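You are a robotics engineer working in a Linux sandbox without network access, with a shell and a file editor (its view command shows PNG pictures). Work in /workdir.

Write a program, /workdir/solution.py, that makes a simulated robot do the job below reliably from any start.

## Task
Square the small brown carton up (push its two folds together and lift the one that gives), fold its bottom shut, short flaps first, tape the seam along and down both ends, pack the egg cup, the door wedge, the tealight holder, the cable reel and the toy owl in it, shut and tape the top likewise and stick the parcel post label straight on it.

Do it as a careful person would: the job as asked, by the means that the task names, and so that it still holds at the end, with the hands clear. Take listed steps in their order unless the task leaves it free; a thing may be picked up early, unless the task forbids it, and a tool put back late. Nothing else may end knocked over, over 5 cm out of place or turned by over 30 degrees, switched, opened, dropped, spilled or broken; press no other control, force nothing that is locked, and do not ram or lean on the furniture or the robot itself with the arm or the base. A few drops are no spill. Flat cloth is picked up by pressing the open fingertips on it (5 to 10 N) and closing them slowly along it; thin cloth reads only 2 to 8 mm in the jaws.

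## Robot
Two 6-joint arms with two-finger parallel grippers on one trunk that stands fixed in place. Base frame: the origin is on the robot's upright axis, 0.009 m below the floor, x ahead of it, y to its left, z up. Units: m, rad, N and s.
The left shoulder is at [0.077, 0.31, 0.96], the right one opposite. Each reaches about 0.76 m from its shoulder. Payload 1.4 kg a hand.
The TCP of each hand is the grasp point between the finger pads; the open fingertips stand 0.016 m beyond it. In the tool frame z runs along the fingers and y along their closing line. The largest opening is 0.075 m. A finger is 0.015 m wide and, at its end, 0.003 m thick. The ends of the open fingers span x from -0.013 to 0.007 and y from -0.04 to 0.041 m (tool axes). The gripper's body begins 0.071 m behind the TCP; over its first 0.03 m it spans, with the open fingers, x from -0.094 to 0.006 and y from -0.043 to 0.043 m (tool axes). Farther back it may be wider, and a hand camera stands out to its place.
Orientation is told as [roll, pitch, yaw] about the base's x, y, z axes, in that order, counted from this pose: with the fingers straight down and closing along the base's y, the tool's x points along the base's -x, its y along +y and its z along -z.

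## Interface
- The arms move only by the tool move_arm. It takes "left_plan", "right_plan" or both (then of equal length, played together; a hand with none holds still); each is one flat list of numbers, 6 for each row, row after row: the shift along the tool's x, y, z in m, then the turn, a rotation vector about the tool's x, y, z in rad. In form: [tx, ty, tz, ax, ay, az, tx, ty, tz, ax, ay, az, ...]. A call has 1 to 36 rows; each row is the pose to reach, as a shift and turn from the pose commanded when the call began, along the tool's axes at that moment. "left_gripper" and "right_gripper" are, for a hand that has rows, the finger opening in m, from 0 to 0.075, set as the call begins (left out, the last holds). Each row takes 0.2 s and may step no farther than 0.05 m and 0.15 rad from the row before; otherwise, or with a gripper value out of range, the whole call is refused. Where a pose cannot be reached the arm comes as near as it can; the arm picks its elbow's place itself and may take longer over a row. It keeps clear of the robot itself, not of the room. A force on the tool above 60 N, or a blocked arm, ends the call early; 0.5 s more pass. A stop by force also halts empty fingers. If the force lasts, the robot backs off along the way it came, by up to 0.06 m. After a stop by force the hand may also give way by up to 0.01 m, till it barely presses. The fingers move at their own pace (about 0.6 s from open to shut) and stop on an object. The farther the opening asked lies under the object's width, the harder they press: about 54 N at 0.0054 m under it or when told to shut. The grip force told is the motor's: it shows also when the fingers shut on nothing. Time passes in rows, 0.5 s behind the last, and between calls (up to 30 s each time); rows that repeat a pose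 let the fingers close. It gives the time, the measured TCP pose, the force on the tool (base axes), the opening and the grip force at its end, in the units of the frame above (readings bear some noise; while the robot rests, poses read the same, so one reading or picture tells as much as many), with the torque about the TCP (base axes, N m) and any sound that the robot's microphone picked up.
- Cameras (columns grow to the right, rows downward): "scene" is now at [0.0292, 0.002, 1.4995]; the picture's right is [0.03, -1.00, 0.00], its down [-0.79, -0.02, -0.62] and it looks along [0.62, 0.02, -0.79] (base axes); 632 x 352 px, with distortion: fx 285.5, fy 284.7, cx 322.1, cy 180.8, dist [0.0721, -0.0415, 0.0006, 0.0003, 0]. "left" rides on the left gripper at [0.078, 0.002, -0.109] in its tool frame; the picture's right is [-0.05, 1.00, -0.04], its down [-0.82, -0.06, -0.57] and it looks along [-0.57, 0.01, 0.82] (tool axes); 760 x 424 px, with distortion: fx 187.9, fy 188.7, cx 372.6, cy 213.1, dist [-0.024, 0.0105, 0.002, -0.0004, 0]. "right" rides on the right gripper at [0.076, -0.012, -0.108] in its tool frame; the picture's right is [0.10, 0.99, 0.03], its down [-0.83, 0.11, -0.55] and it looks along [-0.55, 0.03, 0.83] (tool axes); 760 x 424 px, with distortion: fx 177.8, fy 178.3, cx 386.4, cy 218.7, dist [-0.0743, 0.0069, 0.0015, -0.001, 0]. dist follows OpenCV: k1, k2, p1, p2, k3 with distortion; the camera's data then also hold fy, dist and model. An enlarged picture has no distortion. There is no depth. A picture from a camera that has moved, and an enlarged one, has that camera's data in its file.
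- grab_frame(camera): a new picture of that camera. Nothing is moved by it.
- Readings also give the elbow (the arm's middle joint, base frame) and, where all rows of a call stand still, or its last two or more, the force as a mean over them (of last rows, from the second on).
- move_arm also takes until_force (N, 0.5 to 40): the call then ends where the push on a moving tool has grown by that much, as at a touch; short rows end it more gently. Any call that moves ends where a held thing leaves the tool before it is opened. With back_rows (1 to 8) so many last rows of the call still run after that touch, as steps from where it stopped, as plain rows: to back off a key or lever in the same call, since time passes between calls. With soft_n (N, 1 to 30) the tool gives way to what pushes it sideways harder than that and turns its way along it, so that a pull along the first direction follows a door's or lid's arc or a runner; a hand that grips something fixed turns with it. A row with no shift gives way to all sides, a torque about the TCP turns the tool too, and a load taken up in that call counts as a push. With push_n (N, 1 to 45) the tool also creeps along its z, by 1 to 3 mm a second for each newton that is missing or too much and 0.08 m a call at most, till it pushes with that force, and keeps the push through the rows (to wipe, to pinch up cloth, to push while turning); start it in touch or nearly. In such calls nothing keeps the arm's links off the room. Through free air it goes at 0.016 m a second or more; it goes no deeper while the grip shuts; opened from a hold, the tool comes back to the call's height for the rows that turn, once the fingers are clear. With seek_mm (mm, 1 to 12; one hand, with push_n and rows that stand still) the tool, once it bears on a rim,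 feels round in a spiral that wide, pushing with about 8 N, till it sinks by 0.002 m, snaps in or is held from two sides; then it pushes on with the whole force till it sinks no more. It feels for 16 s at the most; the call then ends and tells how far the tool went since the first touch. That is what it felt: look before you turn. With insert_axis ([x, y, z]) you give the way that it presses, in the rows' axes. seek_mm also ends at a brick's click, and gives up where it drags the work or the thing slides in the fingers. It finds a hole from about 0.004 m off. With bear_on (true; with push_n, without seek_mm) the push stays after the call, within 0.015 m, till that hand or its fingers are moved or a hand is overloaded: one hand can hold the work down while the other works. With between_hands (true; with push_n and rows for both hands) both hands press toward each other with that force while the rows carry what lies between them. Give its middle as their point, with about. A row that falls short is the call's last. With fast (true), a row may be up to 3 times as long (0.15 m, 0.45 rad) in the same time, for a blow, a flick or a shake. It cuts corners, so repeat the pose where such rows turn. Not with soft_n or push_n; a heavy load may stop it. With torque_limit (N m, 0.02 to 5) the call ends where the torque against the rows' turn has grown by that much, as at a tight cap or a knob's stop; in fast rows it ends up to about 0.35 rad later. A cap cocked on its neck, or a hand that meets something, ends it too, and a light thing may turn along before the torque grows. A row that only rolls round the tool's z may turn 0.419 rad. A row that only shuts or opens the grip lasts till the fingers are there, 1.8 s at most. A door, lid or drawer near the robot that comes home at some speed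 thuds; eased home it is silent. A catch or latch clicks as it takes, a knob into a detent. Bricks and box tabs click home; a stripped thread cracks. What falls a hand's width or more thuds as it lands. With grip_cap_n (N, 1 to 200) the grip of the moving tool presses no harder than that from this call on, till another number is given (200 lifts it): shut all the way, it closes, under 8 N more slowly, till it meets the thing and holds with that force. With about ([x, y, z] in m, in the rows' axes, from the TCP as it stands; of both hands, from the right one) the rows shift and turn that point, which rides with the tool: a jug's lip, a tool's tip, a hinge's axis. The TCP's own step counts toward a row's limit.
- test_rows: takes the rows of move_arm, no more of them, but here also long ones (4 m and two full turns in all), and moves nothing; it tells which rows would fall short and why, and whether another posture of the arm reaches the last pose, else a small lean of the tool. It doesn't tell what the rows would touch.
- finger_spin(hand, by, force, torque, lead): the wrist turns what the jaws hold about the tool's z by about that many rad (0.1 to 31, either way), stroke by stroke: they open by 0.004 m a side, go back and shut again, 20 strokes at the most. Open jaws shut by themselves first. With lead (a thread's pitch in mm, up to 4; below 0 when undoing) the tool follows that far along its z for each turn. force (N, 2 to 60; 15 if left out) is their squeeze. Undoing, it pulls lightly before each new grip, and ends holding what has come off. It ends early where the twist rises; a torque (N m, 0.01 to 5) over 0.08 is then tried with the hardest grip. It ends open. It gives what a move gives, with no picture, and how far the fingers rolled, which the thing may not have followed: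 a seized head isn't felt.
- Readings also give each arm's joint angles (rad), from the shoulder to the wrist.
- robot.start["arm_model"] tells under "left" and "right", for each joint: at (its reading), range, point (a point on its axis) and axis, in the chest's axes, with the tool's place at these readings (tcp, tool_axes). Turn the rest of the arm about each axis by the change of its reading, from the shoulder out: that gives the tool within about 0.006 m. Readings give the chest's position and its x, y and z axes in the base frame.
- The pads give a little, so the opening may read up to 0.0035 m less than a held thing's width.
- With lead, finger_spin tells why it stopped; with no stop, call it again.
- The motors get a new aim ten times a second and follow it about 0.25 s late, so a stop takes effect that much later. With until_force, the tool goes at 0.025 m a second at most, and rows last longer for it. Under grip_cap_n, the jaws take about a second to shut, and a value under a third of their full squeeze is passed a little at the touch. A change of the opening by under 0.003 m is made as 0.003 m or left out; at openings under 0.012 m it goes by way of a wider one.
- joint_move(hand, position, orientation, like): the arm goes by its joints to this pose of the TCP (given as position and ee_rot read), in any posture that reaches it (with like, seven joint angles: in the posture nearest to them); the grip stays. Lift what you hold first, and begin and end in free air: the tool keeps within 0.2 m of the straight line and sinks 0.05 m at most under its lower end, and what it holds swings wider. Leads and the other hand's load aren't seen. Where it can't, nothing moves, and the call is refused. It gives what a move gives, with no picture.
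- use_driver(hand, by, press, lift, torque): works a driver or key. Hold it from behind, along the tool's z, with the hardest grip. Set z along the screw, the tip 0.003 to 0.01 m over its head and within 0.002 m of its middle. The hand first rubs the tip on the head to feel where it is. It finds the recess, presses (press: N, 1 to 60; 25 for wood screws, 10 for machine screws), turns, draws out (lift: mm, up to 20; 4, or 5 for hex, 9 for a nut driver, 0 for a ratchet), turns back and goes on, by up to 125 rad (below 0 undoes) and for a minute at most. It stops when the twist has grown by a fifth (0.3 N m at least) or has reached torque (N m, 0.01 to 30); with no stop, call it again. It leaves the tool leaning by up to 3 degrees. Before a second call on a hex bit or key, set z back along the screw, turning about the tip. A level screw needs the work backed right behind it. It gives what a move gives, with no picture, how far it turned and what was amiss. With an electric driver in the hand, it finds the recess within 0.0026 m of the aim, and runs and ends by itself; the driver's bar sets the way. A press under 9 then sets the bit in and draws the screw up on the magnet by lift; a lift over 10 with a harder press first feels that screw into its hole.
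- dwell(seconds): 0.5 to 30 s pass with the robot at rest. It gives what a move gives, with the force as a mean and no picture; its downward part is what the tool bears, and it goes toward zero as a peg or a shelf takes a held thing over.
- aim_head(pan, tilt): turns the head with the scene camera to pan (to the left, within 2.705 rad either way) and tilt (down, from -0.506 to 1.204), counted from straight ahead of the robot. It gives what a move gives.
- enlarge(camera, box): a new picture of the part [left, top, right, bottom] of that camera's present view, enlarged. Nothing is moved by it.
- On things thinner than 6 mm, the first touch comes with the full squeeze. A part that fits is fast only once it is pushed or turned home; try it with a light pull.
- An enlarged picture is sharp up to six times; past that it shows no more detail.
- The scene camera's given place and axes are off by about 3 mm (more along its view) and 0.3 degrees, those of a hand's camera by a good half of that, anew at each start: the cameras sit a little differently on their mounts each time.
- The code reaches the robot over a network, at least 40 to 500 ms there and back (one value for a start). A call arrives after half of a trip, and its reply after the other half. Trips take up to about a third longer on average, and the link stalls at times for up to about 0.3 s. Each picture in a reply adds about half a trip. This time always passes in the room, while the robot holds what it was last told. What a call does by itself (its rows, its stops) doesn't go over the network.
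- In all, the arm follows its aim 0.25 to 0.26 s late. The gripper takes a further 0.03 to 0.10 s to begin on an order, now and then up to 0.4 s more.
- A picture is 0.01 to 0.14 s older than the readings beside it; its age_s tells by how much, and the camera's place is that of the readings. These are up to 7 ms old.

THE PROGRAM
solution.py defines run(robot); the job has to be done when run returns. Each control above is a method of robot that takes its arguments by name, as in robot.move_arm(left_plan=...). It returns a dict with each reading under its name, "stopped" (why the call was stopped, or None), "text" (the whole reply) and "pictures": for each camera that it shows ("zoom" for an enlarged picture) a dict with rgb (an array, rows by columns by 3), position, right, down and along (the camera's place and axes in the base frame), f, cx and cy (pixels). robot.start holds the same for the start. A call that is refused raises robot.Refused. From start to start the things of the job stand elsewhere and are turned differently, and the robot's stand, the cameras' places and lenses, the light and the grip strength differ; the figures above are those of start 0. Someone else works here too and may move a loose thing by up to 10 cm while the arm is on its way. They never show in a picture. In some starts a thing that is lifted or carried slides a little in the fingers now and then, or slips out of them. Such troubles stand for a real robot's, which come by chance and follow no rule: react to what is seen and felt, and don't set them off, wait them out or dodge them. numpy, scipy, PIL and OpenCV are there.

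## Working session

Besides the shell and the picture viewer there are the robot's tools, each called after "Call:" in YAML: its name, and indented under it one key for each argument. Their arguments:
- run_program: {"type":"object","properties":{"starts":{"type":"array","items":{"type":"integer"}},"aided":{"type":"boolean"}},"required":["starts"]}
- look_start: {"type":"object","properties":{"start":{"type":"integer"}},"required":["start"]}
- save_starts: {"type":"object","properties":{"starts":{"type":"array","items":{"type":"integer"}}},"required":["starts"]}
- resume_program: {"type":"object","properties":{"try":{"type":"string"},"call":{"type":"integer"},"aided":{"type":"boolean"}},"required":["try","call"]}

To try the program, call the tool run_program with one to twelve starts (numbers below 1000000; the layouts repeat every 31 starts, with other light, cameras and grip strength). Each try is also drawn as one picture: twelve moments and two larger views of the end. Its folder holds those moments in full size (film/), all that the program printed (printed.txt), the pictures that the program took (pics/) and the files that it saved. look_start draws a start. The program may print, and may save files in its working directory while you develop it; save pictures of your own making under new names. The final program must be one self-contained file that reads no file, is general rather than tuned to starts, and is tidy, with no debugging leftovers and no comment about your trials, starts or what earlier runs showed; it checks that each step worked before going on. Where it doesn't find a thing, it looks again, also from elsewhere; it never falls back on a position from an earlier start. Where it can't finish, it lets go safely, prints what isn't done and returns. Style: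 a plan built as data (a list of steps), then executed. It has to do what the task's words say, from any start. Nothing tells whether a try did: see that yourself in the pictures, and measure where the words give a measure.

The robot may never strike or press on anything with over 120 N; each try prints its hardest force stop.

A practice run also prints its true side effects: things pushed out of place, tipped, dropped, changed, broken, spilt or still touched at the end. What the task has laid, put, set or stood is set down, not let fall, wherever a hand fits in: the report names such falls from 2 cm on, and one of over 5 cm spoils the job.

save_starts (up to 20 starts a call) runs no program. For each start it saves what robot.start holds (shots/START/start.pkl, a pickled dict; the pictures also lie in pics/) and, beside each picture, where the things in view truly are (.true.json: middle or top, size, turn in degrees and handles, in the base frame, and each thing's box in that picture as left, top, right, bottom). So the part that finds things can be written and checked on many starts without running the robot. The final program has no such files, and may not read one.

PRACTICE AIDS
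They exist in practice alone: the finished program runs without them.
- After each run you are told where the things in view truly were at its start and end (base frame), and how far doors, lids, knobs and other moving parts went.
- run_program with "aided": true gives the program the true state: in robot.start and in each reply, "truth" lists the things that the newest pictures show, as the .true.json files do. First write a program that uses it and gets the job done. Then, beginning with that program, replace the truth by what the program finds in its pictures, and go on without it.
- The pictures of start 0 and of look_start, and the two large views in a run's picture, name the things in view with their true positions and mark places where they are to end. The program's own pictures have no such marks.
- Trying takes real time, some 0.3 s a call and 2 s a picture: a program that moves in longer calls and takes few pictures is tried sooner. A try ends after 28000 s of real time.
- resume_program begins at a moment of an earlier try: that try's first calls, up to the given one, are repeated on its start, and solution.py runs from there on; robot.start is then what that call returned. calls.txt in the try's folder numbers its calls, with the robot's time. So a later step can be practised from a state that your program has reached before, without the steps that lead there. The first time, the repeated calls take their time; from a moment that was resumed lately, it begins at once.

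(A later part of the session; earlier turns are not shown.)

```bash
cd /workdir && cat src/fake.py && cat src/dev.py && cat src/main.py
```

```text
"""dry run of solution.py (dev build) with a kinematic stand-in: python3 src/fake.py START  (survey pictures of run 053, or checkpoint of RESUME)"""
import sys,os,runpy,pickle,glob,time,copy
sys.path.insert(0,'/workdir/src')
from tools import *
S=sys.argv[1]
class Fake:
    class Refused(Exception): pass
    def __init__(s):
        s.start=start(int(S)%31); s.now=dict(s.start,truth=[],text='clock',stopped=None,pictures={})
    def put(s,h,p):
        q=ARM[h].inverse([p])[0][0]; d=ARM[h].side
        s.now[h+'_position']=list(p.p); s.now[h+'_ee_rot']=list(to_rpy(p.R)); s.now[h+'_joint angles']=[d*q[0],q[1],0,q[2],q[3],math.pi/2-d*q[4],-d*q[5]]
    def __getattr__(s,name):
        def f(**k):
            if name in('grab_frame','enlarge'): return dict(text='',pictures={'zoom' if name=='enlarge' else k['camera']:s.start['pictures'][k['camera']]})
            if name=='aim_head' and k['pan']>2: return
            rig=sys._getframe(1).f_locals['self']; s.now=dict(rig.now,truth=[],text='clock',stopped=None,pictures={})
            if name=='joint_move': s.put(k['hand'],Pose(k['position'],from_rpy(k['orientation'])))
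            if name=='dwell': s.now['clock']+=k['seconds']
            if name=='move_arm':
                fr=sys._getframe(1); st={}
                while fr: st[fr.f_code.co_name]=fr; fr=fr.f_back
                for h in HANDS:
                    if h+'_plan' in k:
                        a=rig.arm[h]; s.put(h,ARM[h].forward(a.inverse([st['move'].f_locals['last'][h]])[0][0]-rig.offset[h])); n=len(k[h+'_plan'])/30
                        if h+'_gripper' in k: s.now[h+'_gripper_width']=k[h+'_gripper'] or (st['take_up'].f_locals['width'] if 'take_up' in st else 0)
                s.now['clock']=round(s.now['clock']+n+.7,1)
            return s.now
        return f
os.makedirs('/workdir/tmp/fake'+S,exist_ok=True); os.chdir('/workdir/tmp/fake'+S)
G=runpy.run_path('/workdir/solution.py'); g=G['run'].__globals__; B=g['Bench']; W={'taped':-LEFT}
cks=sorted(f for f in glob.glob('/workdir/runs/*/ck_1?.pkl') if int(f.split('/')[3][:3])>=54 and int(f.split('start')[1].split('/')[0])%31==int(S)%31)
if cks and not g['RESUME']: g['RESUME']=(cks[-1].split('/')[3],int(cks[-1].split('ck_')[1][:-4]))
vs=None if g['RESUME'] or not os.path.exists('/workdir/runs/053_start'+S) or S=='23' else views('053_start'+S)
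_look=g['Rig'].look
g['Rig'].look=lambda r,c,box=None: vs[0] if c=='scene' and vs else _look(r,c)
def view_of(b,p,half): W['b']=b; b.view=vs[{.8:5,.42:1,.3:2,.22:3,.35:4}.get(half,1)] if vs else 1; return b.view
B.view_of=view_of
if not vs and not g['RESUME']: print(S,'no data'); sys.exit()
def stub(name,f):
    real=g[name]; g[name]=lambda *a,**k: real(*a,**k) if W['b'].index==0 else f(W['b'],*a,**k)
stub('see_carton',lambda b,*a: b.shapes[0]); stub('see_gun',lambda b,*a: b.gun); stub('see_item',lambda b,v,l,n,f: b.items[n])
stub('see_label',lambda b,v,l,h,*a: b.carton.lid() if a else None if 'label' in b.load.values() else b.label)
g['see_grasp']=lambda *a:a[-1]; g['fit_arm']=lambda *a:(np.zeros(15),1); g['compare']=lambda *a:0; g['true_item']=lambda *a:0
g['taped_share']=lambda v,l,p,a: 1.0*((p.mean(0)-W['b'].carton.pose.p)@W['taped']>0)
def wrapf(name,f):
    real=g[name]
    def w(*a,**k): r=real(*a,**k); x=f(*a,**k); return r if x is None else x
    g[name]=w
wrapf('shove',lambda b,s,t: W.update(taped=rot(UP,t)@W['taped'])); wrapf('lay_strip',lambda b: W.update(taped=b.carton.pose.R[:,0])); wrapf('is_packed',lambda *a: True)
if os.environ.get('DROP'):
    def drop(b,*a):
        if not W.get('dropped'):
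            x,y,yaw,f=map(float,os.environ['DROP'].split(',')); W['dropped']=1; b.gun=g['level_pose'](x,y,b.level,yaw*DEG)*g['GUN_SIDES'][int(f)][0]
    wrapf('half_turn',drop); g['PLAN'][:]=[(s[0],g['half_turn']) if s[1].__name__=='half_turn' else s for s in g['PLAN']]
r=Fake(); t=time.time(); G['run'](r); print(S,'sim %.0f s, cpu %.0f s'%(r.now['clock'],time.time()-t))
# ---- development aids (not part of the final program) ----
import pickle, json, time, glob, os
np.set_printoptions(precision=4, suppress=True, linewidth=170)
Pose.__repr__ = lambda s: '[%.4f %.4f %.4f | %.1f %.1f %.1f]' % (*s.p, *np.degrees(to_rpy(s.R)))
_LOG = open('log.txt', 'w')
_STD = ('clock', 'left_', 'right_', 'chest', 'head pan', 'left joints allow', 'right joints allow')
_call0 = Rig.call
def log(*a):
    print(*a, file=_LOG); _LOG.flush()
def _short(n): return n.replace('small brown carton ', '').replace('small brown ', '')
def _call(self, name, **k):
    if not hasattr(self, 'n'):
        self.n = 0; self.T = {_short(t['name']): dict(t, n=0) for t in self.robot.start.get('truth', [])}
    self.n += 1
    try:
        r = _call0(self, name, **k)
    except Exception as e:
        log('#%d %s REFUSED %s' % (self.n, name, e)); raise
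    extra = [l for l in r['text'].split('\n') if not l.startswith(_STD)] if name not in ('enlarge', 'grab_frame') else []
    opts = {a: (round(b, 4) if isinstance(b, float) else b) for a, b in k.items() if not a.endswith('_plan') and a not in ('position', 'orientation', 'like')}
    s = '#%d %s t=%s %s' % (self.n, name, r.get('clock'), opts or '')
    if name not in ('enlarge', 'grab_frame') and 'left_position' in r:
        for h in HANDS:
            if h + '_plan' in k or k.get('hand') == h or name == 'dwell':
                s += '\n     %s %s F%s w%.4f' % (h[0], self.pose(h), r[h + '_wrist_force'], self.width(h))
    if extra: s += '\n     !! ' + ' | '.join(extra)
    log(s)
    for t in r.get('truth', []): self.T[_short(t['name'])] = dict(t, n=self.n)
    rec = {a: b for a, b in r.items() if a != 'pictures'}
    rec['name'] = name; rec['args'] = k; rec['n'] = self.n
    rec['cams'] = {c: {a: b for a, b in p.items() if a != 'rgb'} for c, p in r.get('pictures', {}).items()}
    rec['offset'] = {h: self.offset[h].copy() for h in HANDS}
    rec['sent'] = {h: (self.sent[h].p, self.sent[h].R) for h in HANDS}
    with open('rec.pkl', 'ab') as f: pickle.dump(rec, f)
    return r
Rig.call = _call
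def truth0(robot):
    return {_short(t['name']): dict(t, n=0) for t in robot.start.get('truth', [])}
def zoom_at(g, cam, P, half, v=None):
    v = v or g.look(cam)
    c = v.project(np.asarray(P, float))
    hw = half; hh = half * v.h / v.w
    c = np.clip(c, [hw, hh], [v.w - hw, v.h - hh])
    return g.look(cam, [c[0] - hw, c[1] - hh, c[0] + hw, c[1] + hh])
def angles(g):
    return ' '.join('%s:%s%s' % (''.join(w[0] for w in n.split()), int(t['now']), '' if t['n'] >= g.n - 3 else '?') for n, t in sorted(g.T.items()) if 'now' in t)
def _plain(o):
    if isinstance(o, dict): return {k: _plain(v) for k, v in o.items() if k != 'pictures'}
    if isinstance(o, (list, tuple)): return type(o)(_plain(v) for v in o)
    if type(o).__name__ in globals() and hasattr(o, '__dict__') and not isinstance(o, type):
        return {'__cls__': type(o).__name__, **{k: _plain(v) for k, v in o.__dict__.items() if k not in ('robot','rgb','shades','warm')}}
    return o
def _live(o):
    if isinstance(o, dict):
        d = {k: _live(v) for k, v in o.items() if k != '__cls__'}
        if '__cls__' not in o: return d
        x = object.__new__(globals()[o['__cls__']]); x.__dict__.update(d); return x
    if isinstance(o, (list, tuple)): return type(o)(_live(v) for v in o)
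    return o
def checkpoint(g, state, tag=''):
    """state: anything; g is stored in it or beside it"""
    pickle.dump(_plain(state), open('ck_%d.pkl' % g.n, 'wb')); log('== CHECKPOINT', g.n, tag)
def restore(run, n):
    d = glob.glob('/workdir/runs/%s*' % run if 'start' not in run else '/workdir/runs/' + run)[0]
    k = max(k for k in (int(f.split('ck_')[1][:-4]) for f in glob.glob(d + '/ck_*')) if k <= n)
    state = _live(pickle.load(open(d + '/ck_%d.pkl' % k, 'rb'))); g = getattr(state, 'rig', state)
    with open(d + '/rec.pkl', 'rb') as f:
        while g.n < n:
            r = pickle.load(f)
            if r['n'] <= k: continue
            g.n = r['n']
            if 'left_position' in r: g.now = r
            for t in r.get('truth', []): g.T[_short(t['name'])] = dict(t, n=g.n)
            for h in HANDS:
                if h + '_plan' in r['args']:
                    w = r['args'][h + '_plan'][-6:]; g.aim[h] = Aim(g.pose(h))
                    g.sent[h] = g.reading(h) if r['stopped'] or 'out of reach' in r['text'] else Pose(*r['sent'][h]) * Pose(w[:3], rotv(w[3:]))
    return state
def state(b,tag=''):
    g=b.rig; c=g.T.get('carton'); log('>>',tag,*[np.round(g.force(h),1) for h in HANDS],*((c['centre'],c['yaw'],c['tilt'],angles(g)) if c else ()))
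def compare(b,first=False):
    g=b.rig; t=g.T.get('carton'); c=b.carton
    if not t: return
    if first: g.bias=c.pose.p-(vec(*t['centre'])+0.075*heading(t['yaw']*DEG)+[0,0,.0043]); log('bias',np.round(g.bias*1000,1))
    else: log('  true',np.round((c.pose.p-g.bias-t['centre'])*1000),t['yaw'],t['tilt'],angles(g))
def true_item(b,name):
    t=b.rig.T.get(name); return t and (np.round(b.carton.pose.local(t['centre']+b.rig.bias),3),t['tilt'])
def begin_step(b,name):
    log('=====',name,'attempt',b.attempt,'call',getattr(b.rig,'n',0),'t',b.rig.now['clock'],'cpu %.0f'%time.process_time())
    if b.attempt==0 and hasattr(b.rig,'n') and name!='let go':
        b.index+=1; pickle.dump(_plain(b),open('ck_%d.pkl'%b.rig.n,'wb'))
    if b.index>=STOP or b.fails>=FAILS: raise SystemExit
def failed_step(b,trouble):
    log('XXXXX',trouble,'call',b.rig.n); b.fails+=1
    if not isinstance(trouble,Failed):
        import traceback; log(traceback.format_exc())
    if b.carton: b.view_of(b.carton.pose.p,.42); state(b)
_require=require
def require(ok,trouble):
    if not ok and any(s in trouble for s in SOFT): log('SOFT',trouble)
    else: _require(ok,trouble)
def dev_begin(b,plan):
    b.index=b.fails=0
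    if RESUME:
        robot=b.rig.robot; b=restore(*RESUME); b.rig.robot=robot; del plan[:b.index]; b.index-=1; b.fails=0; b.rig.__dict__.setdefault('random',np.random.default_rng(0))
    return b
def log_choice(hand,o,cost,costs):
    import sys; f=sys._getframe(2); n=f.f_code.co_name
    if n=='lead_by_flap': return
    if n!='plan_label' and f.f_back.f_code.co_name not in('pass_over','<dictcomp>'): log('choose',n,hand[0],np.round(o,2).tolist(),'%.2f'%cost,np.round(costs,1) if cost>1 else '')
from label import *  # LOCAL

# ---------------------------------------------------------------- the plan

ATTEMPTS = 5


def shutting(end, peak, seconds):
    return [('fold the short %s flaps' % end, fold_short_flaps, peak, seconds),
            ('fold the long %s flaps' % end, fold_long_flaps, peak, seconds),
            ('tape the %s seam from one end' % end, tape_end),
            ('turn the carton end for end', half_turn),
            ('tape the %s seam from the other end' % end, tape_end)]


PLAN = [('find the things', survey),
        ('calibrate the left hand', calibrate, 'left'),
        ('calibrate the right hand', calibrate, 'right'),
        ('lay the tape gun aside', lay_gun_aside),
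        ('square the carton up', square_up),
        ('stand the carton bottom up', stand_bottom_up),
        ('lay the tape gun ready', lay_gun_ready),
        *shutting('bottom', 150, 30),
        ('turn the carton over', turn_over),
        *[('pack the ' + name, pack, name) for name in ITEMS],
        *shutting('top', 142, 120),
        ('stick the label on', stick_label),
        ('put the tape gun back', put_gun_back)]


def get_clear(bench):
    """Takes the hands off what they touch, lays what they hold back where it was and parks them."""
    rig = bench.rig
    for hand in reversed(HANDS):
        if bench.has_lost(hand):
            bench.let_go(hand)
        if rig.room(hand, rig.joints(hand)[None], None, ('arm', 'stand'))[0] < 0.02:
            pose = rig.pose(hand).moved(-0.015 * unit(rig.aim[hand].force))
            rig.move({hand: [rig.pose(hand), pose, pose.back(0.02).moved(0.07 * UP)]}, step=0.012)
    for hand in HANDS:
        if bench.load[hand] not in (None, 'label'):
            lay_down(bench, hand, bench.taken[hand])
    rig.park()


def carry_out(bench, name, step, *arguments):
    """Tries a step till its own checks pass."""
    for bench.attempt in range(ATTEMPTS):
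        bench.rig.whim = 0.15 * bench.attempt
        try:
            if bench.attempt:
                get_clear(bench)
                if bench.carton:
                    bench.find_carton()
            begin_step(bench, name)  # DEV
            step(bench, *arguments)
            return True
        except (Failed, ValueError, LookupError, ArithmeticError, cv2.error) as trouble:
            print('%s: %s' % (name, trouble))
            failed_step(bench, trouble)  # DEV
    return False


def run(robot):
    bench = Bench(Rig(robot))
    bench = dev_begin(bench, PLAN)  # DEV
    for k, step in enumerate(PLAN):
        if not carry_out(bench, *step):
            carry_out(bench, 'let go', get_clear)
            print('Not done: %s.' % '; '.join(name for name, *_ in PLAN[k:]))
            return
    print('The parcel is packed, taped and labelled.')
```

```bash
cd /workdir && cat src/rig.py
```

```text
from kin import *  # LOCAL

# ---------------------------------------------------------------- the robot


class View:
    """A picture with its camera."""

    def __init__(self, d):
        self.rgb = np.ascontiguousarray(d['rgb']).astype(np.uint8)
        u, _, vt = np.linalg.svd(np.column_stack([d['right'], d['down'], d['along']]))
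        self.pose = Pose(d['position'], u @ vt)
        self.K = np.array([[d['f'], 0, d['cx'] - 0.5], [0, d.get('fy', d['f']), d['cy'] - 0.5], [0, 0, 1.0]])
        self.dist = np.array(d.get('dist', np.zeros(5)), float)
        self.h, self.w = self.rgb.shape[:2]

    def project(self, points, pose=None):
        c = (pose or self.pose).local(points)
        z = np.maximum(c[..., 2], 1e-4)
        x, y = c[..., 0] / z, c[..., 1] / z
        k1, k2, p1, p2, k3 = self.dist
        r2 = np.minimum(x * x + y * y, 6.0)
        g = 1 + r2 * (k1 + r2 * (k2 + r2 * k3))
        xd = x * g + 2 * p1 * x * y + p2 * (r2 + 2 * x * x)
        yd = y * g + p1 * (r2 + 2 * y * y) + 2 * p2 * x * y
        return np.stack([self.K[0, 0] * xd + self.K[0, 2], self.K[1, 1] * yd + self.K[1, 2]], -1)

    def shows(self, points, rim=4):
        uv = self.project(points)
        return (self.pose.local(points)[..., 2] > 0.02) & np.all((uv > rim) & (uv < [self.w - rim, self.h - rim]), -1)

    def rays(self, pixels):
        pixels = np.asarray(pixels, float)
        n = cv2.undistortPointsIter(pixels.reshape(-1, 1, 2), self.K, self.dist, None, None,
                                    (cv2.TERM_CRITERIA_COUNT, 30, 0)).reshape(-1, 2)
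        return (np.c_[n, np.ones(len(n))] @ self.pose.R.T).reshape(pixels.shape[:-1] + (3,))

    def on_level(self, pixels, z):
        d = self.rays(pixels)
        return self.pose.p + d * ((z - self.pose.p[2]) / d[..., 2])[..., None]


class Aim(Pose):
    """A pose of the tool, with the force that it is to exert at a point given in its own axes."""

    def __init__(self, pose, force=None, point=None):
        super().__init__(pose.p, pose.R)
        self.force = np.array(getattr(pose, 'force', (0, 0, 0)) if force is None else force, float)
        self.point = np.array(getattr(pose, 'point', (0, 0, 0.013)) if point is None else point, float)

    def toward(self, other, share):
        return Aim(super().toward(other, share), self.force + share * (other.force - self.force), other.point)


PARK = {'left': Pose([0.10, 0.52, 1.0], from_rpy([0, 0, 1.3])), 'right': Pose([0.10, -0.52, 1.0], from_rpy([0, 0, -1.3]))}


class Rig:
    """The robot's controls, in true poses of the base frame."""

    def __init__(self, robot):
        self.robot = robot
        self.now = robot.start
        self.arm = {h: Arm(h) for h in HANDS}
        self.offset = {h: np.zeros(6) for h in HANDS}
        self.lens = {h: Pose(np.zeros(3)) for h in HANDS}
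        self.payload = {h: (0.0, np.zeros(3)) for h in HANDS}
        self.held = {h: None for h in HANDS}
        self.berth, self.whim, self.random = 0.025, 0.0, np.random.default_rng(0)
        self.obstacles = {'stand': [Box(Pose([0.045, 0, 0.6]), (0.115, 0.41, 0.295)),
                                    Box(Pose([-0.04, 0, 1.2]), (0.05, 0.05, 0.4))]}
        self.sent = {h: self.reading(h) for h in HANDS}
        self.aim = {h: Aim(self.pose(h)) for h in HANDS}
        self.camera = {h: View(self.now['pictures'][h]) for h in HANDS}
        for hand, view in self.camera.items():
            view.mount = self.reading(hand).inv() * view.pose

    def reading(self, hand):
        return Pose(self.now[hand + '_position'], from_rpy(self.now[hand + '_ee_rot']))

    def read_joints(self, hand):
        return self.arm[hand].joints(self.now[hand + '_joint angles'])

    def joints(self, hand):
        return self.read_joints(hand) + self.offset[hand]

    def pose(self, hand):
        return self.arm[hand].forward(self.joints(hand))

    def width(self, hand):
        return self.now[hand + '_gripper_width']

    def force(self, hand):
        """What the tool exerts at its aim's point, reckoned from how far the soft joints have given way."""
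        arm, q, (weight, middle) = self.arm[hand], self.joints(hand), self.payload[hand]
        sent = arm.inverse([self.sent[hand].moved(arm.shift)])[0][0] + self.offset[hand]
        torques = (sent - q) * arm.STIFFNESS - arm.torques(q, weight * UP, middle)
        levers = np.column_stack([arm.torques(q, way, self.aim[hand].point) for way in np.eye(3)])
        return np.linalg.lstsq(levers / arm.FRICTION[:, None], torques / arm.FRICTION, rcond=None)[0]

    def call(self, name, **arguments):
        try:
            reply = getattr(self.robot, name)(**arguments)
        except self.robot.Refused as refusal:
            raise Failed('%s was refused: %s' % (name, refusal)) from None
        if 'left_position' in reply:
            self.now = reply
        return reply

    def look(self, camera, box=None):
        """A new picture, or an enlarged part of it."""
        if box is None:
            view = View(self.call('grab_frame', camera=camera)['pictures'][camera])
        else:
            view = View(self.call('enlarge', camera=camera, box=[int(round(b)) for b in box])['pictures']['zoom'])
        if camera in HANDS:
            view.mount = self.reading(camera).inv() * view.pose
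            view.pose = self.pose(camera) * self.lens[camera] * view.mount
        view.arms = tuple(np.concatenate(part) for part in zip(*(self.balls(h) for h in HANDS)))
        return view

    def balls(self, hand, q=None, opening=None):
        return self.arm[hand].balls(self.joints(hand) if q is None else q,
                                    self.width(hand) if opening is None else opening, self.held[hand])

    def room(self, hand, q, opening=None, ignore=()):
        """For each of these postures, how far the arm stays from the obstacles, the other arm and itself."""
        middles, radii = self.balls(hand, q, opening)
        boxes = [box for name, boxes in self.obstacles.items() if name not in ignore for box in boxes]
        things = np.delete(np.min([box.distance(middles) for box in boxes], 0) - radii, Arm.SHOULDER, 1)
        own = norm(middles[:, Arm.OUTRIGGERS, None] - middles[:, None, Arm.UPPER]) - radii[Arm.OUTRIGGERS, None] - radii[Arm.UPPER]
        room = np.minimum(things.min(1), own.min((1, 2)) + 0.02)
        return room if 'arm' in ignore else np.minimum(room, self.apart((middles, radii), self.balls(OTHER[hand])))

    def apart(self, mine, theirs):
        """The gap between the arms' balls, less the berth that the robot insists on round its links."""
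        a, b = (np.r_[radii[:18] - 0.01, radii[18:-9], radii[-9:] + self.berth] for _, radii in (mine, theirs))
        return ((norm(mine[0][:, :, None] - theirs[0]) - b).min(-1) - a).min(-1)

    def route(self, hand, start, goal, opening=None, margin=0.02):
        """Postures that lead from start to goal clear of everything: two random trees, then short cuts."""
        ends = np.array([start, goal])
        at_ends = np.minimum(self.room(hand, ends, opening) - 0.002, margin)
        weights = vec(1, 1, 1, 0.6, 0.6, 0.4)

        def line(a, b):
            return np.linspace(a, b, 2 + int(np.abs((b - a) * weights).sum() / 0.06))

        def clear(a, b):
            q = line(a, b)
            need = (at_ends + 0.04 * norm((q[:, None] - ends) * weights)).min(1)
            return np.all(self.room(hand, q, opening) >= np.minimum(need, margin))

        random = self.random
        low, high = np.maximum(Arm.LOW + [0, .3, .5, .1, .1, .1], ends.min(0) - 0.9), np.minimum(Arm.HIGH - .1, ends.max(0) + 0.9)
        trees, way = ([[start]], [[goal]]), [start, goal] if clear(start, goal) else None
        for attempt in range(0 if way else 1500):
            mine, theirs = trees if attempt % 2 else trees[::-1]
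            target = low + (high - low) * random.random(6)
            branch = min(mine, key=lambda b: norm((b[-1] - target) * weights))
            new = branch[-1] + (target - branch[-1]) * min(1, random.uniform(0.1, 0.6) / norm((target - branch[-1]) * weights))
            if clear(branch[-1], new):
                mine.append(branch + [new])
                facing = min(theirs, key=lambda b: norm((b[-1] - new) * weights))
                if clear(new, facing[-1]):
                    way = (mine[-1] + facing[::-1])[::1 if attempt % 2 else -1]
                    break
        if way is None:
            raise NoWay('the %s arm finds no free way' % hand)
        for _ in range(40 if len(way) > 2 else 0):
            i, j = sorted(random.choice(len(way) - 1, 2, replace=False))
            a, b = (way[k] + random.random() * (way[k + 1] - way[k]) for k in (i, j))
            if clear(a, b):
                way[i + 1:j + 1] = [a, b]
        return np.vstack([np.linspace(a, b, 2 + int(np.abs(b - a).max() / 0.1))[1:] for a, b in zip(way, way[1:])])

    def travel(self, hand, goal, opening=None):
        """Goes through free air to a pose, and sets the fingers on the way."""
        arm = self.arm[hand]
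        goal = arm.reachable(goal)
        q = arm.inverse([self.aim[hand], goal])[0]
        way = self.route(hand, q[0], q[1], max(self.width(hand), opening or 0))
        path = [arm.forward(posture) for posture in way[:-1]] + [goal]
        self.move({hand: path}, None if opening is None else {hand: opening}, step=0.048, turn=0.14, rest=1)

    def commands(self, hand, aims):
        """The poses to send so that the soft joints come to rest at these aims."""
        arm = self.arm[hand]
        q = arm.inverse(aims)[0]
        weight, middle = self.payload[hand]
        torques = arm.torques(q, np.array([a.force for a in aims]), np.array([a.point for a in aims]))
        torques += arm.torques(q, weight * UP, middle)
        q = q - self.offset[hand] + torques / arm.STIFFNESS
        q = np.clip(q, arm.LOW + [.01, .01, .3, .01, .01, .01], arm.HIGH - 0.01)
        return [Pose(p - arm.shift, R) for p, R in zip(*arm.chain(q)[:2])]

    def jump(self, hand, pose):
        """Goes to a pose by the joints; this also tells exactly what the arm was last sent."""
        sent = self.commands(hand, [Aim(pose)])[0]
        self.call('joint_move', hand=hand, position=sent.p.tolist(), orientation=to_rpy(sent.R).tolist())
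        self.sent[hand], self.aim[hand] = sent, Aim(pose)

    def move(self, paths, grips=None, step=0.03, turn=0.12, rest=0, **options):
        """Plays the hands' lists of aims together."""
        paths = {h: [Aim(a) for a in (p if isinstance(p, list) else [p])] for h, p in paths.items()}
        rows = {h: [] for h in paths}
        last = {h: self.aim[h] for h in paths}
        for i in range(max(len(p) for p in paths.values())):
            goal = {h: p[min(i, len(p) - 1)] for h, p in paths.items()}
            for h, part in self.divide(last, goal, step, turn).items():
                rows[h] += part
            last = goal
        for h, aims in rows.items():
            for i in np.flatnonzero(self.arm[h].inverse(aims)[1] < 0):
                aims[i] = Aim(self.arm[h].reachable(aims[i]), aims[i].force, aims[i].point)
            last[h], rows[h] = aims[-1], self.commands(h, aims)
        sends = {h: [self.sent[h]] for h in paths}
        for goal in zip(*rows.values()):
            for h, part in self.divide({h: sends[h][-1] for h in paths}, dict(zip(rows, goal)), 0.048, 0.14).items():
                sends[h] += part
        sends = {h: s[1:] + s[-1:] * rest for h, s in sends.items()}
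        for first in range(0, len(sends[h]), 36):
            arguments = dict(options)
            for h in paths:
                steps = [self.sent[h].inv() * s for s in sends[h][first:first + 36]]
                arguments[h + '_plan'] = [float(v) for s in steps for v in (*s.p, *rlog(s.R))]
                if grips and h in grips and first == 0:
                    arguments[h + '_gripper'] = float(grips[h])
            reply = self.call('move_arm', **arguments)
            stopped = reply['stopped'] or ('out of reach' if 'out of reach' in reply['text'] else None)
            self.berth += 0.01 * ('would meet' in reply['text'] and 'body' not in reply['text'])
            for h in paths:
                self.sent[h] = self.reading(h) if stopped else sends[h][first:first + 36][-1]
                self.aim[h] = Aim(self.pose(h)) if stopped else last[h]
            if stopped:
                raise Failed('the move was stopped: %s' % stopped)

    @staticmethod
    def divide(starts, goals, step, turn):
        """Equally many rows for each hand, none longer than this step and turn."""
        n = max(max(norm(goals[h].p - starts[h].p) / step, starts[h].angle_to(goals[h]) / turn,
                    norm(Aim(goals[h]).force - Aim(starts[h]).force) / 2.5) for h in goals)
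        n = max(1, math.ceil(n - 1e-6))
        return {h: [starts[h].toward(goals[h], (k + 1) / n) for k in range(n)] for h in goals}

    def true_up(self, hand):
        """Makes up for what the joints' friction has left the tool short of its aim."""
        aim = self.aim[hand]
        self.move({hand: Aim(aim.moved(np.clip(aim.p - self.pose(hand).p, -0.012, 0.012)), aim.force, aim.point)}, rest=1)
        self.aim[hand] = aim

    def grip(self, hand, width, rows=4, **options):
        self.move({hand: [self.aim[hand]] * rows}, {hand: width}, **options)

    def wait(self, seconds):
        calls = math.ceil(seconds / 30)
        for _ in range(calls):
            self.call('dwell', seconds=max(0.5, seconds / calls))

    def park(self, *hands):
        for hand in hands or [h for h in HANDS if self.held[h] is None]:
            if norm(self.aim[hand].p - PARK[hand].p) > 0.02:
                self.travel(hand, PARK[hand])
```

```bash
cd /workdir && cat src/bench.py src/handle.py
```

```text
from touch import *  # LOCAL

# ---------------------------------------------------------------- what is known of the table


class Bench:
    """The table and the things on it, as the head's camera places them."""

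    def __init__(self, rig):
        self.rig = rig
        self.items, self.load, self.taken = {}, dict.fromkeys(HANDS), {}
        self.wide = self.view = self.level = self.table = self.tray = self.spot = self.packing_spot = self.squaring_place = None
        self.carton = self.shapes = self.gun = self.gun_home = self.gun_rest = self.label = self.label_plan = None
        self.attempt, self.lane = 0, 0.0

    def view_of(self, point, half):
        """An enlarged picture from the head, this far (rad) to either side of a point."""
        wide = self.wide
        reach = min(half * wide.K[0, 0], wide.w / 2 - 1) * vec(1, wide.h / wide.w)
        middle = np.clip(wide.project(point), reach, vec(wide.w, wide.h) - reach)
        self.view = self.rig.look('scene', [*middle - reach, *middle + reach])
        return self.view

    def overview(self):
        return self.view_of(self.wide.pose.at(0, 0, 1), 0.8)

    def hand_view(self, hand, points, side=UP, boxes=()):
        rig = self.rig
        rig.travel(hand, rig.arm[hand].forward(viewing_postures(rig, hand, points, side, boxes)[0]))
        return rig.look(hand)

    def seek(self, name, see, place, half, hand=None):
        """Looks where a thing should be, then all over the table with the arms aside, then through the free hands."""
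        found = hand and see(self.rig.look(hand)) or see(self.view_of(place, half))
        if not found:
            self.rig.park()
            found = see(self.view_of(place, half)) or see(self.overview())
            found = found and (see(self.view_of(getattr(found, 'pose', found).p, half)) or found)
        for hand, y in zip(HANDS, (0.1, -0.45)):
            if not found and self.load[hand] is None:
                found = see(self.hand_view(hand, ring(0.2, 0) + vec(self.table.at(0.2, 0.65, 0)[0], y, self.level)))
                self.rig.park(hand)
        if not found:
            raise Failed('the %s is not to be seen' % name)
        return found

    def find_table(self):
        """Turns the head till it sees the flat carton, whose size tells the table's height."""
        guess = self.rig.now['chest position'][2] - 0.22
        for pan in (-0.3, 0.1, -0.7):
            self.rig.call('aim_head', pan=pan, tilt=1.0)
            self.wide = self.rig.look('scene')
            view = self.overview()
            carton = search_carton(view, guess, card_votes(view, guess, [], 4), 4, flat_carton(0.5, 0, guess, -90 * DEG), range(-80, 90, 10))
            found = see_level(self.view_of(carton.pose.p, 0.42), carton, guess)
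            if found:
                self.level, self.table = found[0], see_table(self.wide, found[0])
                self.rig.obstacles['table'] = [Box(self.table * Pose([0.4, 0.66, -0.3]), (0.41, 0.68, 0.3))]
                self.rig.obstacles['back'] = [Box(self.table * Pose([0.7, 1.0, 0]), (0.21, 0.35, 0.08))]
                return self.expect(found[1])
        raise Failed('the carton is not to be seen')

    def expect(self, carton, *others):
        """The carton should be like this from now on, though it may turn out like one of the others."""
        self.carton = carton.renamed()
        self.shapes = [self.carton] + [other.renamed() for other in others]
        self.rig.obstacles['carton'] = carton.panels()

    def see_carton(self, view):
        others = [box for name in ('tape gun', 'leaflet', *ITEMS) for box in self.rig.obstacles.get(name, ())]
        return see_carton(view, self.level, others, self.shapes)

    def find_carton(self):
        self.expect(self.seek('carton', self.see_carton, self.carton.pose.p, 0.47))
        compare(self)  # DEV
        return self.carton

    def confirm_carton(self):
        """Makes sure that the carton was not moved while the arms were on their way."""
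        pose, seen = self.carton.pose, self.see_carton(self.view_of(self.carton.pose.p, 0.47))
        if seen and (norm(seen.pose.p - pose.p) > 0.012 or seen.pose.angle_to(pose) > 7 * DEG):
            self.expect(seen)
            raise Failed('the carton has been moved')

    def floor(self, eye, point):
        """The height that a loose thing stands at there; None where none can be seen, being off the table or behind something."""
        boxes = [Box(box.pose, box.half + 0.005) for name in ('carton', 'tape gun') for box in self.rig.obstacles.get(name, ())]
        if self.rig.obstacles['table'][0].distance(point) > 0.04 or ray_depths(eye, (point - eye)[None], boxes)[0] < 1:
            return None
        return self.level + 0.004 * (self.tray is None or self.tray.distance(point) < 0.01)

    def find_item(self, name, hand=None):
        place = self.items[name].pose.p if name in self.items else self.table.at(0.2, 1.05, 0)
        item = self.seek(name, lambda view: see_item(view, self.level, name, self.floor), place, 0.3, hand)
        self.items[name], self.rig.obstacles[name] = item, [item]
        return item

    def find_gun(self, hand=None):
        place = self.gun.at(0.07, 0, 0) if self.gun else self.table.at(0.25, 0.3, 0)
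        self.gun = self.seek('tape gun', lambda view: see_gun(view, self.level, *self.rig.obstacles['table'], self.gun), place, 0.35, hand)
        self.rig.obstacles['tape gun'] = gun_boxes(self.gun)
        return self.gun

    def see_label(self, view=None):
        return see_label(view or self.view_of(self.label.p, 0.22), self.level, self.level + FEEDER_HEIGHT)

    def find_label(self):
        place = self.label.p if self.label else self.table.at(0.4, 0.8, FEEDER_HEIGHT)
        self.label = self.seek('label', self.see_label, place, 0.22)
        self.rig.obstacles['feeder'] = [Box(self.label * Pose([0.026, 0, -FEEDER_HEIGHT / 2]), (0.06, 0.06, FEEDER_HEIGHT / 2))]
        return self.label

    def hold(self, hand, name, pose):
        """Notes that the hand has gripped a thing in this pose."""
        rig, self.load[hand], self.taken[hand] = self.rig, name, pose
        rig.obstacles.pop(name, None)
        if name in ITEMS:
            item = self.items[name]
            ends = item.pose.at(np.outer((-1, 1), (item.half[0] - item.half[1]) * AHEAD))
            rig.held[hand] = np.c_[pose.local(ends), np.full(2, item.half[1] + 0.003)]
        else:
            self.gun_home = self.gun_home or self.gun
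            rig.held[hand] = np.c_[pose.local(self.gun.at(GUN_BALLS[:, :3])), GUN_BALLS[:, 3]]
            rig.payload[hand] = (GUN_WEIGHT, pose.local(self.gun.at(0.1, 0.01, 0)))

    def let_go(self, hand, pose=None):
        """Notes that the hand's load now stands where the hand has this pose or, with no pose, that it is lost."""
        rig, name = self.rig, self.load[hand]
        self.load[hand], rig.held[hand], rig.payload[hand] = None, None, (0.0, np.zeros(3))
        if pose and name in ITEMS:
            self.items[name] = Box(pose * self.taken[hand].inv() * self.items[name].pose, self.items[name].half)
            rig.obstacles[name] = [self.items[name]]
        elif pose:
            self.gun = pose * self.taken[hand].inv() * self.gun
            rig.obstacles[name] = gun_boxes(self.gun)

    def has_lost(self, hand):
        return self.load[hand] not in (None, 'label') and self.rig.width(hand) < 0.01

    def confirm_load(self, hand):
        require(not self.has_lost(hand), 'the %s has slipped out of the hand' % self.load[hand])

    def free_spot(self, wish, radius, inset, ignore=(), shape=((0, 0, 0),)):
        """The place nearest to this one that leaves so much room round a shape and lies so far from the table's edge."""
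        steps = np.arange(-0.25, 0.25, 0.005)
        spots = np.array([(wish[0] + x, wish[1] + y, self.level + 0.012) for x in steps for y in steps])
        room = np.min([box.distance(spots[:, None] + shape).min(1) for name, boxes in self.rig.obstacles.items()
                       if name not in ('table', *ignore) for box in boxes], 0)
        lack = np.maximum(radius - room, 0) + np.maximum(inset - self.table.local(spots)[:, 0], 0)
        return spots[(norm(spots[:, :2] - wish[:2]) + 4 * lack).argmin(), :2]


def survey(bench):
    rig = bench.rig
    for hand in HANDS:
        rig.jump(hand, PARK[hand])
    bench.find_table()
    compare(bench, True)  # DEV
    rig.obstacles['leaflet'] = [see_leaflet(bench.wide, bench.level) or Box(bench.table * Pose([0.7, 0.5, 0]), (0.2, 0.3, 0.3))]
    bench.find_gun()
    bench.find_label()
    middle = np.mean([bench.find_item(name).pose.p for name in ITEMS], 0)
    bench.tray = see_tray(bench.view_of(middle, 0.3), bench.level, middle)
    rig.obstacles['tray'] = [bench.tray]
    bench.spot = bench.free_spot(vec(0.37, -0.19), 0.165, 0.105, ('carton', 'tape gun'))
    bench.packing_spot = bench.free_spot(vec(0.37, bench.spot[1] - 0.12), 0.15, 0.095, ('carton', 'tape gun'))
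    log('table', bench.table, 'spots', bench.spot, bench.packing_spot)  # DEV


def fit_arm(hand, views, carton, level):
    """The joint offsets, shift and camera mount with which all these pictures show the carton where it is."""
    arm, boxes = Arm(hand), carton.panels()

    def model(x):
        arm.shift = x[6:9]
        for view in views:
            view.pose = arm.forward(view.q + x[:6]) * Pose(x[9:12], rotv(x[12:])) * view.mount
            view.arms = arm.balls(view.q + x[:6], view.opening)
        return boxes

    spreads = vec(.008, .01, .012, .04, .025, .04, .012, .008, .01, .002, .002, .002, .003, .003, .003)
    return fit_outline(views, level, model, spreads, (0.2, 0.14, 0.08, 0.05, 0.03, 0.02, 0.015))


def calibrate(bench, hand):
    """Learns where the hand truly is, by looking at the flat carton in postures as unlike as can be."""
    rig, carton = bench.rig, bench.find_carton()
    rim = carton.pose.at([(u, 0, v) for u in np.linspace(-.185, .185, 7) for v in (-.125, .125)] +
                         [(u, 0, v) for u in (-.185, .185) for v in (-.09, -.03, .03, .09)])
    rig.obstacles['carton'] = [Box(bench.table * Pose([0.4, 0.66, 0]), (0.45, 0.7, 0.08))]
    postures, picked, views = viewing_postures(rig, hand, rim)[:100], [0], []
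    while len(picked) < 6:
        picked.append(norm((postures[:, None] - postures[picked]) * [2, 2, 2, 1, 1, .7]).min(1).argmax())
    for q in sorted(postures[picked], key=lambda q: q[5]):
        rig.travel(hand, rig.arm[hand].forward(q))
        rig.wait(0.5)
        views.append(rig.look(hand))
        views[-1].q, views[-1].opening = rig.read_joints(hand), rig.width(hand)
    rig.park(hand)
    bench.expect(carton)
    bench.confirm_carton()
    x, share = fit_arm(hand, views, carton, bench.level)
    log('calib', hand, np.round(x[:6] / DEG, 1), np.round(x[6:12] * 1000, 1), '%.2f' % share)  # DEV
    require(share > 0.6 - 0.04 * bench.attempt, 'the %s hand does not find the carton where the head saw it' % hand)
    rig.offset[hand], rig.arm[hand].shift, rig.lens[hand] = x[:6], x[6:9], Pose(x[9:12], rotv(x[12:]))
    rig.aim[hand] = Aim(rig.pose(hand))
    rig.travel(hand, PARK[hand])
from bench import *  # LOCAL

# ---------------------------------------------------------------- moving the carton

ACROSS = -90 * DEG
PINCHES = [(slant, side) for slant in range(-50, 51, 10) for side in (1, -1) if slant * side <= 20]


def bring(rig, goals, openings=None):
    """Takes the hands to these poses, one after the other; a hand that is in the way makes room and comes second."""
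    def go(hand):
        rig.travel(hand, goals[hand], openings[hand] if openings else 0.0)

    first, *second = goals
    q = rig.arm[first].inverse([goals[first]])[0]
    if second and rig.room(first, q)[0] < min(0.03, rig.room(first, q, None, ['arm'])[0]):
        rig.park(*second)
    go(first)
    for hand in second:
        try:
            go(hand)
        except NoWay:
            rig.park(first)
            go(hand)
            go(first)


def take_hold(bench, ways):
    """Comes to the first touch of each hand."""
    bring(bench.rig, {h: eased(way[0], 0.022) for h, way in ways.items()})
    bench.confirm_carton()
    bench.rig.move({h: [eased(way[0]), way[0]] for h, way in ways.items()}, step=0.012, turn=0.09, rest=1)


def let_off(rig, ways, gap=0.025):
    rig.move({h: [eased(way[-1]), eased(way[-1], gap)] for h, way in ways.items()}, step=0.012)


def shove(bench, spot, turn):
    """Slides and turns the standing carton on the table, between a fingertip on each of two walls."""
    rig, carton = bench.rig, bench.carton
    shift = np.r_[spot[:2] - carton.pose.p[:2], 0]
    shares = np.linspace(0, 1, 2 + int(max(abs(turn) / (18 * DEG), norm(shift) / 0.06)))
    cartons = [carton.at(carton.pose.turned(UP, s * turn).moved(s * shift)) for s in shares]
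    halfway = carton.at(carton.pose.turned(UP, turn / 2))
    left = min(range(4), key=lambda side: halfway.on_wall(side, 1)[1][1])
    touches = {h: [Touch(*c.on_wall(side, 5, 0.025)) for c in cartons] for h, side in zip(HANDS, (left, left ^ 1))}
    ways = steer(rig, touches, [c.panels() for c in cartons])
    take_hold(bench, ways)
    bench.expect(cartons[-1])
    rig.move(ways, step=0.012, turn=0.09, rest=2)
    let_off(rig, ways)
    bench.find_carton()


def lead_by_flap(bench, options, poses, result, scenes=None):
    """One hand leads the carton by a flap. Of poses(*option), the first leads to the pinch and the last two away from it."""
    rig = bench.rig
    picks = {h: choose(rig, h, options, poses, 0.003, scenes, ('carton', 'arm')) for h in HANDS}
    hand = min(picks, key=lambda h: picks[h][1])
    way = poses(*picks[hand][0])
    log('choose lead', hand, np.round(picks[hand][0], 3).tolist(), '%.2f' % picks[hand][1])  # DEV
    rig.park(OTHER[hand])
    rig.travel(hand, way[0], 0.05)
    bench.confirm_carton()
    bench.expect(result, bench.carton)
    rig.move({hand: way[1]}, step=0.015, rest=1)
    rig.grip(hand, 0, 6, grip_cap_n=25)
    try:
        rig.move({hand: way[2:-2]}, step=0.012, turn=0.08, rest=2)
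        state(bench, rig.width(hand))  # DEV
    finally:
        rig.grip(hand, 0.05)
    rig.move({hand: way[-2]}, step=0.008, rest=2)
    rig.move({hand: way[-1]}, step=0.015)
    rig.park()
    bench.find_carton()


def draw(bench, spot, turn):
    """Slides and turns the carton by a flap; as long as both its ends are open, a squeeze would flatten it again."""
    carton = bench.carton
    goal = carton.at(carton.pose.turned(UP, turn).moved(np.r_[spot[:2] - carton.pose.p[:2], 0]))

    def poses(flap, slant, side):
        along = carton.wall(flap).R[:, 0]
        start = Pose(carton.on_flap(flap, 0)[0], axes(leaning(along, slant * DEG), side * along))
        end = goal.pose * carton.pose.inv() * start
        return [start.moved(0.055 * UP), start, end, end, end.moved(0.055 * UP)]

    lead_by_flap(bench, {(flap, slant, side): abs(slant) / 100 + 5 * abs(carton.flaps[1, flap])
                         for flap in range(4) for slant, side in PINCHES}, poses, goal)


def set_carton(bench, spot, yaw=ACROSS, slack=0.02):
    """Brings the carton to this spot and turn by the shorter way."""
    for _ in range(5):
        pose = bench.carton.pose
        turn = wrap(yaw - bearing(pose.R[:, 0]), math.pi)
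        if norm(spot[:2] - pose.p[:2]) < slack and abs(turn) < 5.5 * slack:
            return
        (shove if bench.carton.flaps.max() > 70 * DEG else draw)(bench, spot, turn)
        slack *= 1.2
    raise Failed('the carton does not stay where it is put')


def half_turn(bench):
    """Turns the carton till its taped end, passing on the robot's side, is on the left."""
    bench.find_carton()
    for _ in range(5):
        lid = bench.carton.lid()
        end = max((1, -1), key=lambda end: taped(bench.view, bench.level, lid, np.outer((.05, .065, .08, .095), end * AHEAD)).sum())
        to_go = (bearing(end * lid.R[:, 0]) / DEG - 30) % 360 - 60
        if to_go < 60:
            return set_carton(bench, bench.spot)
        shove(bench, bench.spot, ((135 if to_go > 150 else 45) - to_go) * DEG)
        bench.rig.park()
        bench.find_carton()
    raise Failed('the carton does not turn')


def lay_over(bench, spot):
    """Lifts the standing carton by a fingertip on each end wall, near the robot's side, so that its weight lays it over."""
    rig, carton = bench.rig, bench.carton
    axis, pivot = heading(bearing(carton.pose.R[:, 0])), vec(0, -0.052, -0.003)
    poses = []
    for share, angle, rise in ((0, 0, 0), (0.2, 12, 0.035), (0.5, 45, 0.07), (0.8, 80, 0.08), (0.9, 90, 0.04), (1, 90, 0.004)):
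        turned = carton.pose.turned(axis, -angle * DEG, carton.pose.at(pivot))
        poses.append(turned.moved(np.r_[share * (spot[:2] - carton.pose.at(pivot)[:2]), rise]))
    touches = {hand: [Touch(pose.at(pivot - side * (Carton.LENGTH / 2 + Carton.BOARD) * AHEAD), 8.5 * side * axis)
                      for pose in poses] for hand, side in zip(HANDS, (1, -1))}
    ways = steer(rig, touches, [carton.at(pose).panels() for pose in poses])
    take_hold(bench, ways)
    bench.expect(carton.at(poses[-1]).resting(bench.level), carton)
    for k in range(1, len(poses)):
        rig.move({h: ways[h][k] for h in HANDS}, step=0.008, turn=0.08, rest=1)
        state(bench, (k, [np.round((rig.pose(h).p - rig.aim[h].p) * 1000) for h in HANDS]))  # DEV
    let_off(rig, ways)
    bench.find_carton()


def stand_up(bench, spot):
    """Pinches the lying carton's upper flap on the robot's side and raises that end till the carton stands."""
    carton = bench.carton
    axis = heading(bearing(carton.pose.R[:, 0]))
    ahead = np.cross(UP, axis)
    pinch = carton.pose.local(carton.pose.p - 0.108 * ahead + (Carton.WIDTH + Carton.BOARD) / 2 * UP)
    shift = np.r_[vec(max(spot[0] - 0.02, 0.385), spot[1]) - carton.pose.p[:2], 0]

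    def raised(angle, lift=0.0):
        pose = carton.pose.turned(axis, -angle * DEG).moved(min(1, angle / 55) * shift - 0.06 * math.sin(2 * angle * DEG) * ahead)
        return carton.at(pose).resting(bench.level + lift)

    stages = {angle: raised(angle, 0.012 * (0 < angle < 90)).pose for angle in (0, 12, 25, 45, 60, 65, 70, 80, 90)}

    def poses(first, last, slant, side):
        def pinching(angle, pitch):
            along = rot(axis, -pitch * DEG) @ ahead
            return Pose(stages[angle].at(pinch), axes(math.cos(slant * DEG) * along + math.sin(slant * DEG) * axis, side * axis))

        start, end = pinching(0, first), pinching(90, last).moved(0.02 * ahead)
        return [start.moved(-0.047 * ahead + first * 5e-4 * (ahead + UP)), start, pinching(first, first), pinching(45, 45), pinching(last, last),
                pinching(last, last).moved(-0.012 * UP), end, end.moved(0.05 * UP)]

    lead_by_flap(bench, {(first, last, slant, side): (first + 90 - last) / 100 + abs(slant) / 200
                         for first in (0, 12, 25) for last in (60, 65, 70, 80) for slant, side in PINCHES}, poses, raised(90))
    require(abs(bench.carton.pose.R[2, 2]) > 0.9, 'the carton does not stand')


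def stand_bottom_up(bench):
    if abs(bench.carton.pose.R[2, 2]) < 0.9:
        stand_up(bench, bench.spot)


def turn_over(bench):
    if bench.carton.pose.R[2, 2] > 0.9 and bench.carton.flaps[1, FAR] > 45 * DEG:
        set_carton(bench, bench.spot, ACROSS, 0.03)
        lay_over(bench, vec(max(0.44, bench.spot[0]), bench.spot[1] - 0.06))
    if abs(bench.carton.pose.R[2, 2]) < 0.9:
        stand_up(bench, bench.packing_spot)
    if bench.carton.flaps[1, FAR] > 45 * DEG:
        raise Failed('the carton has not turned over')
```

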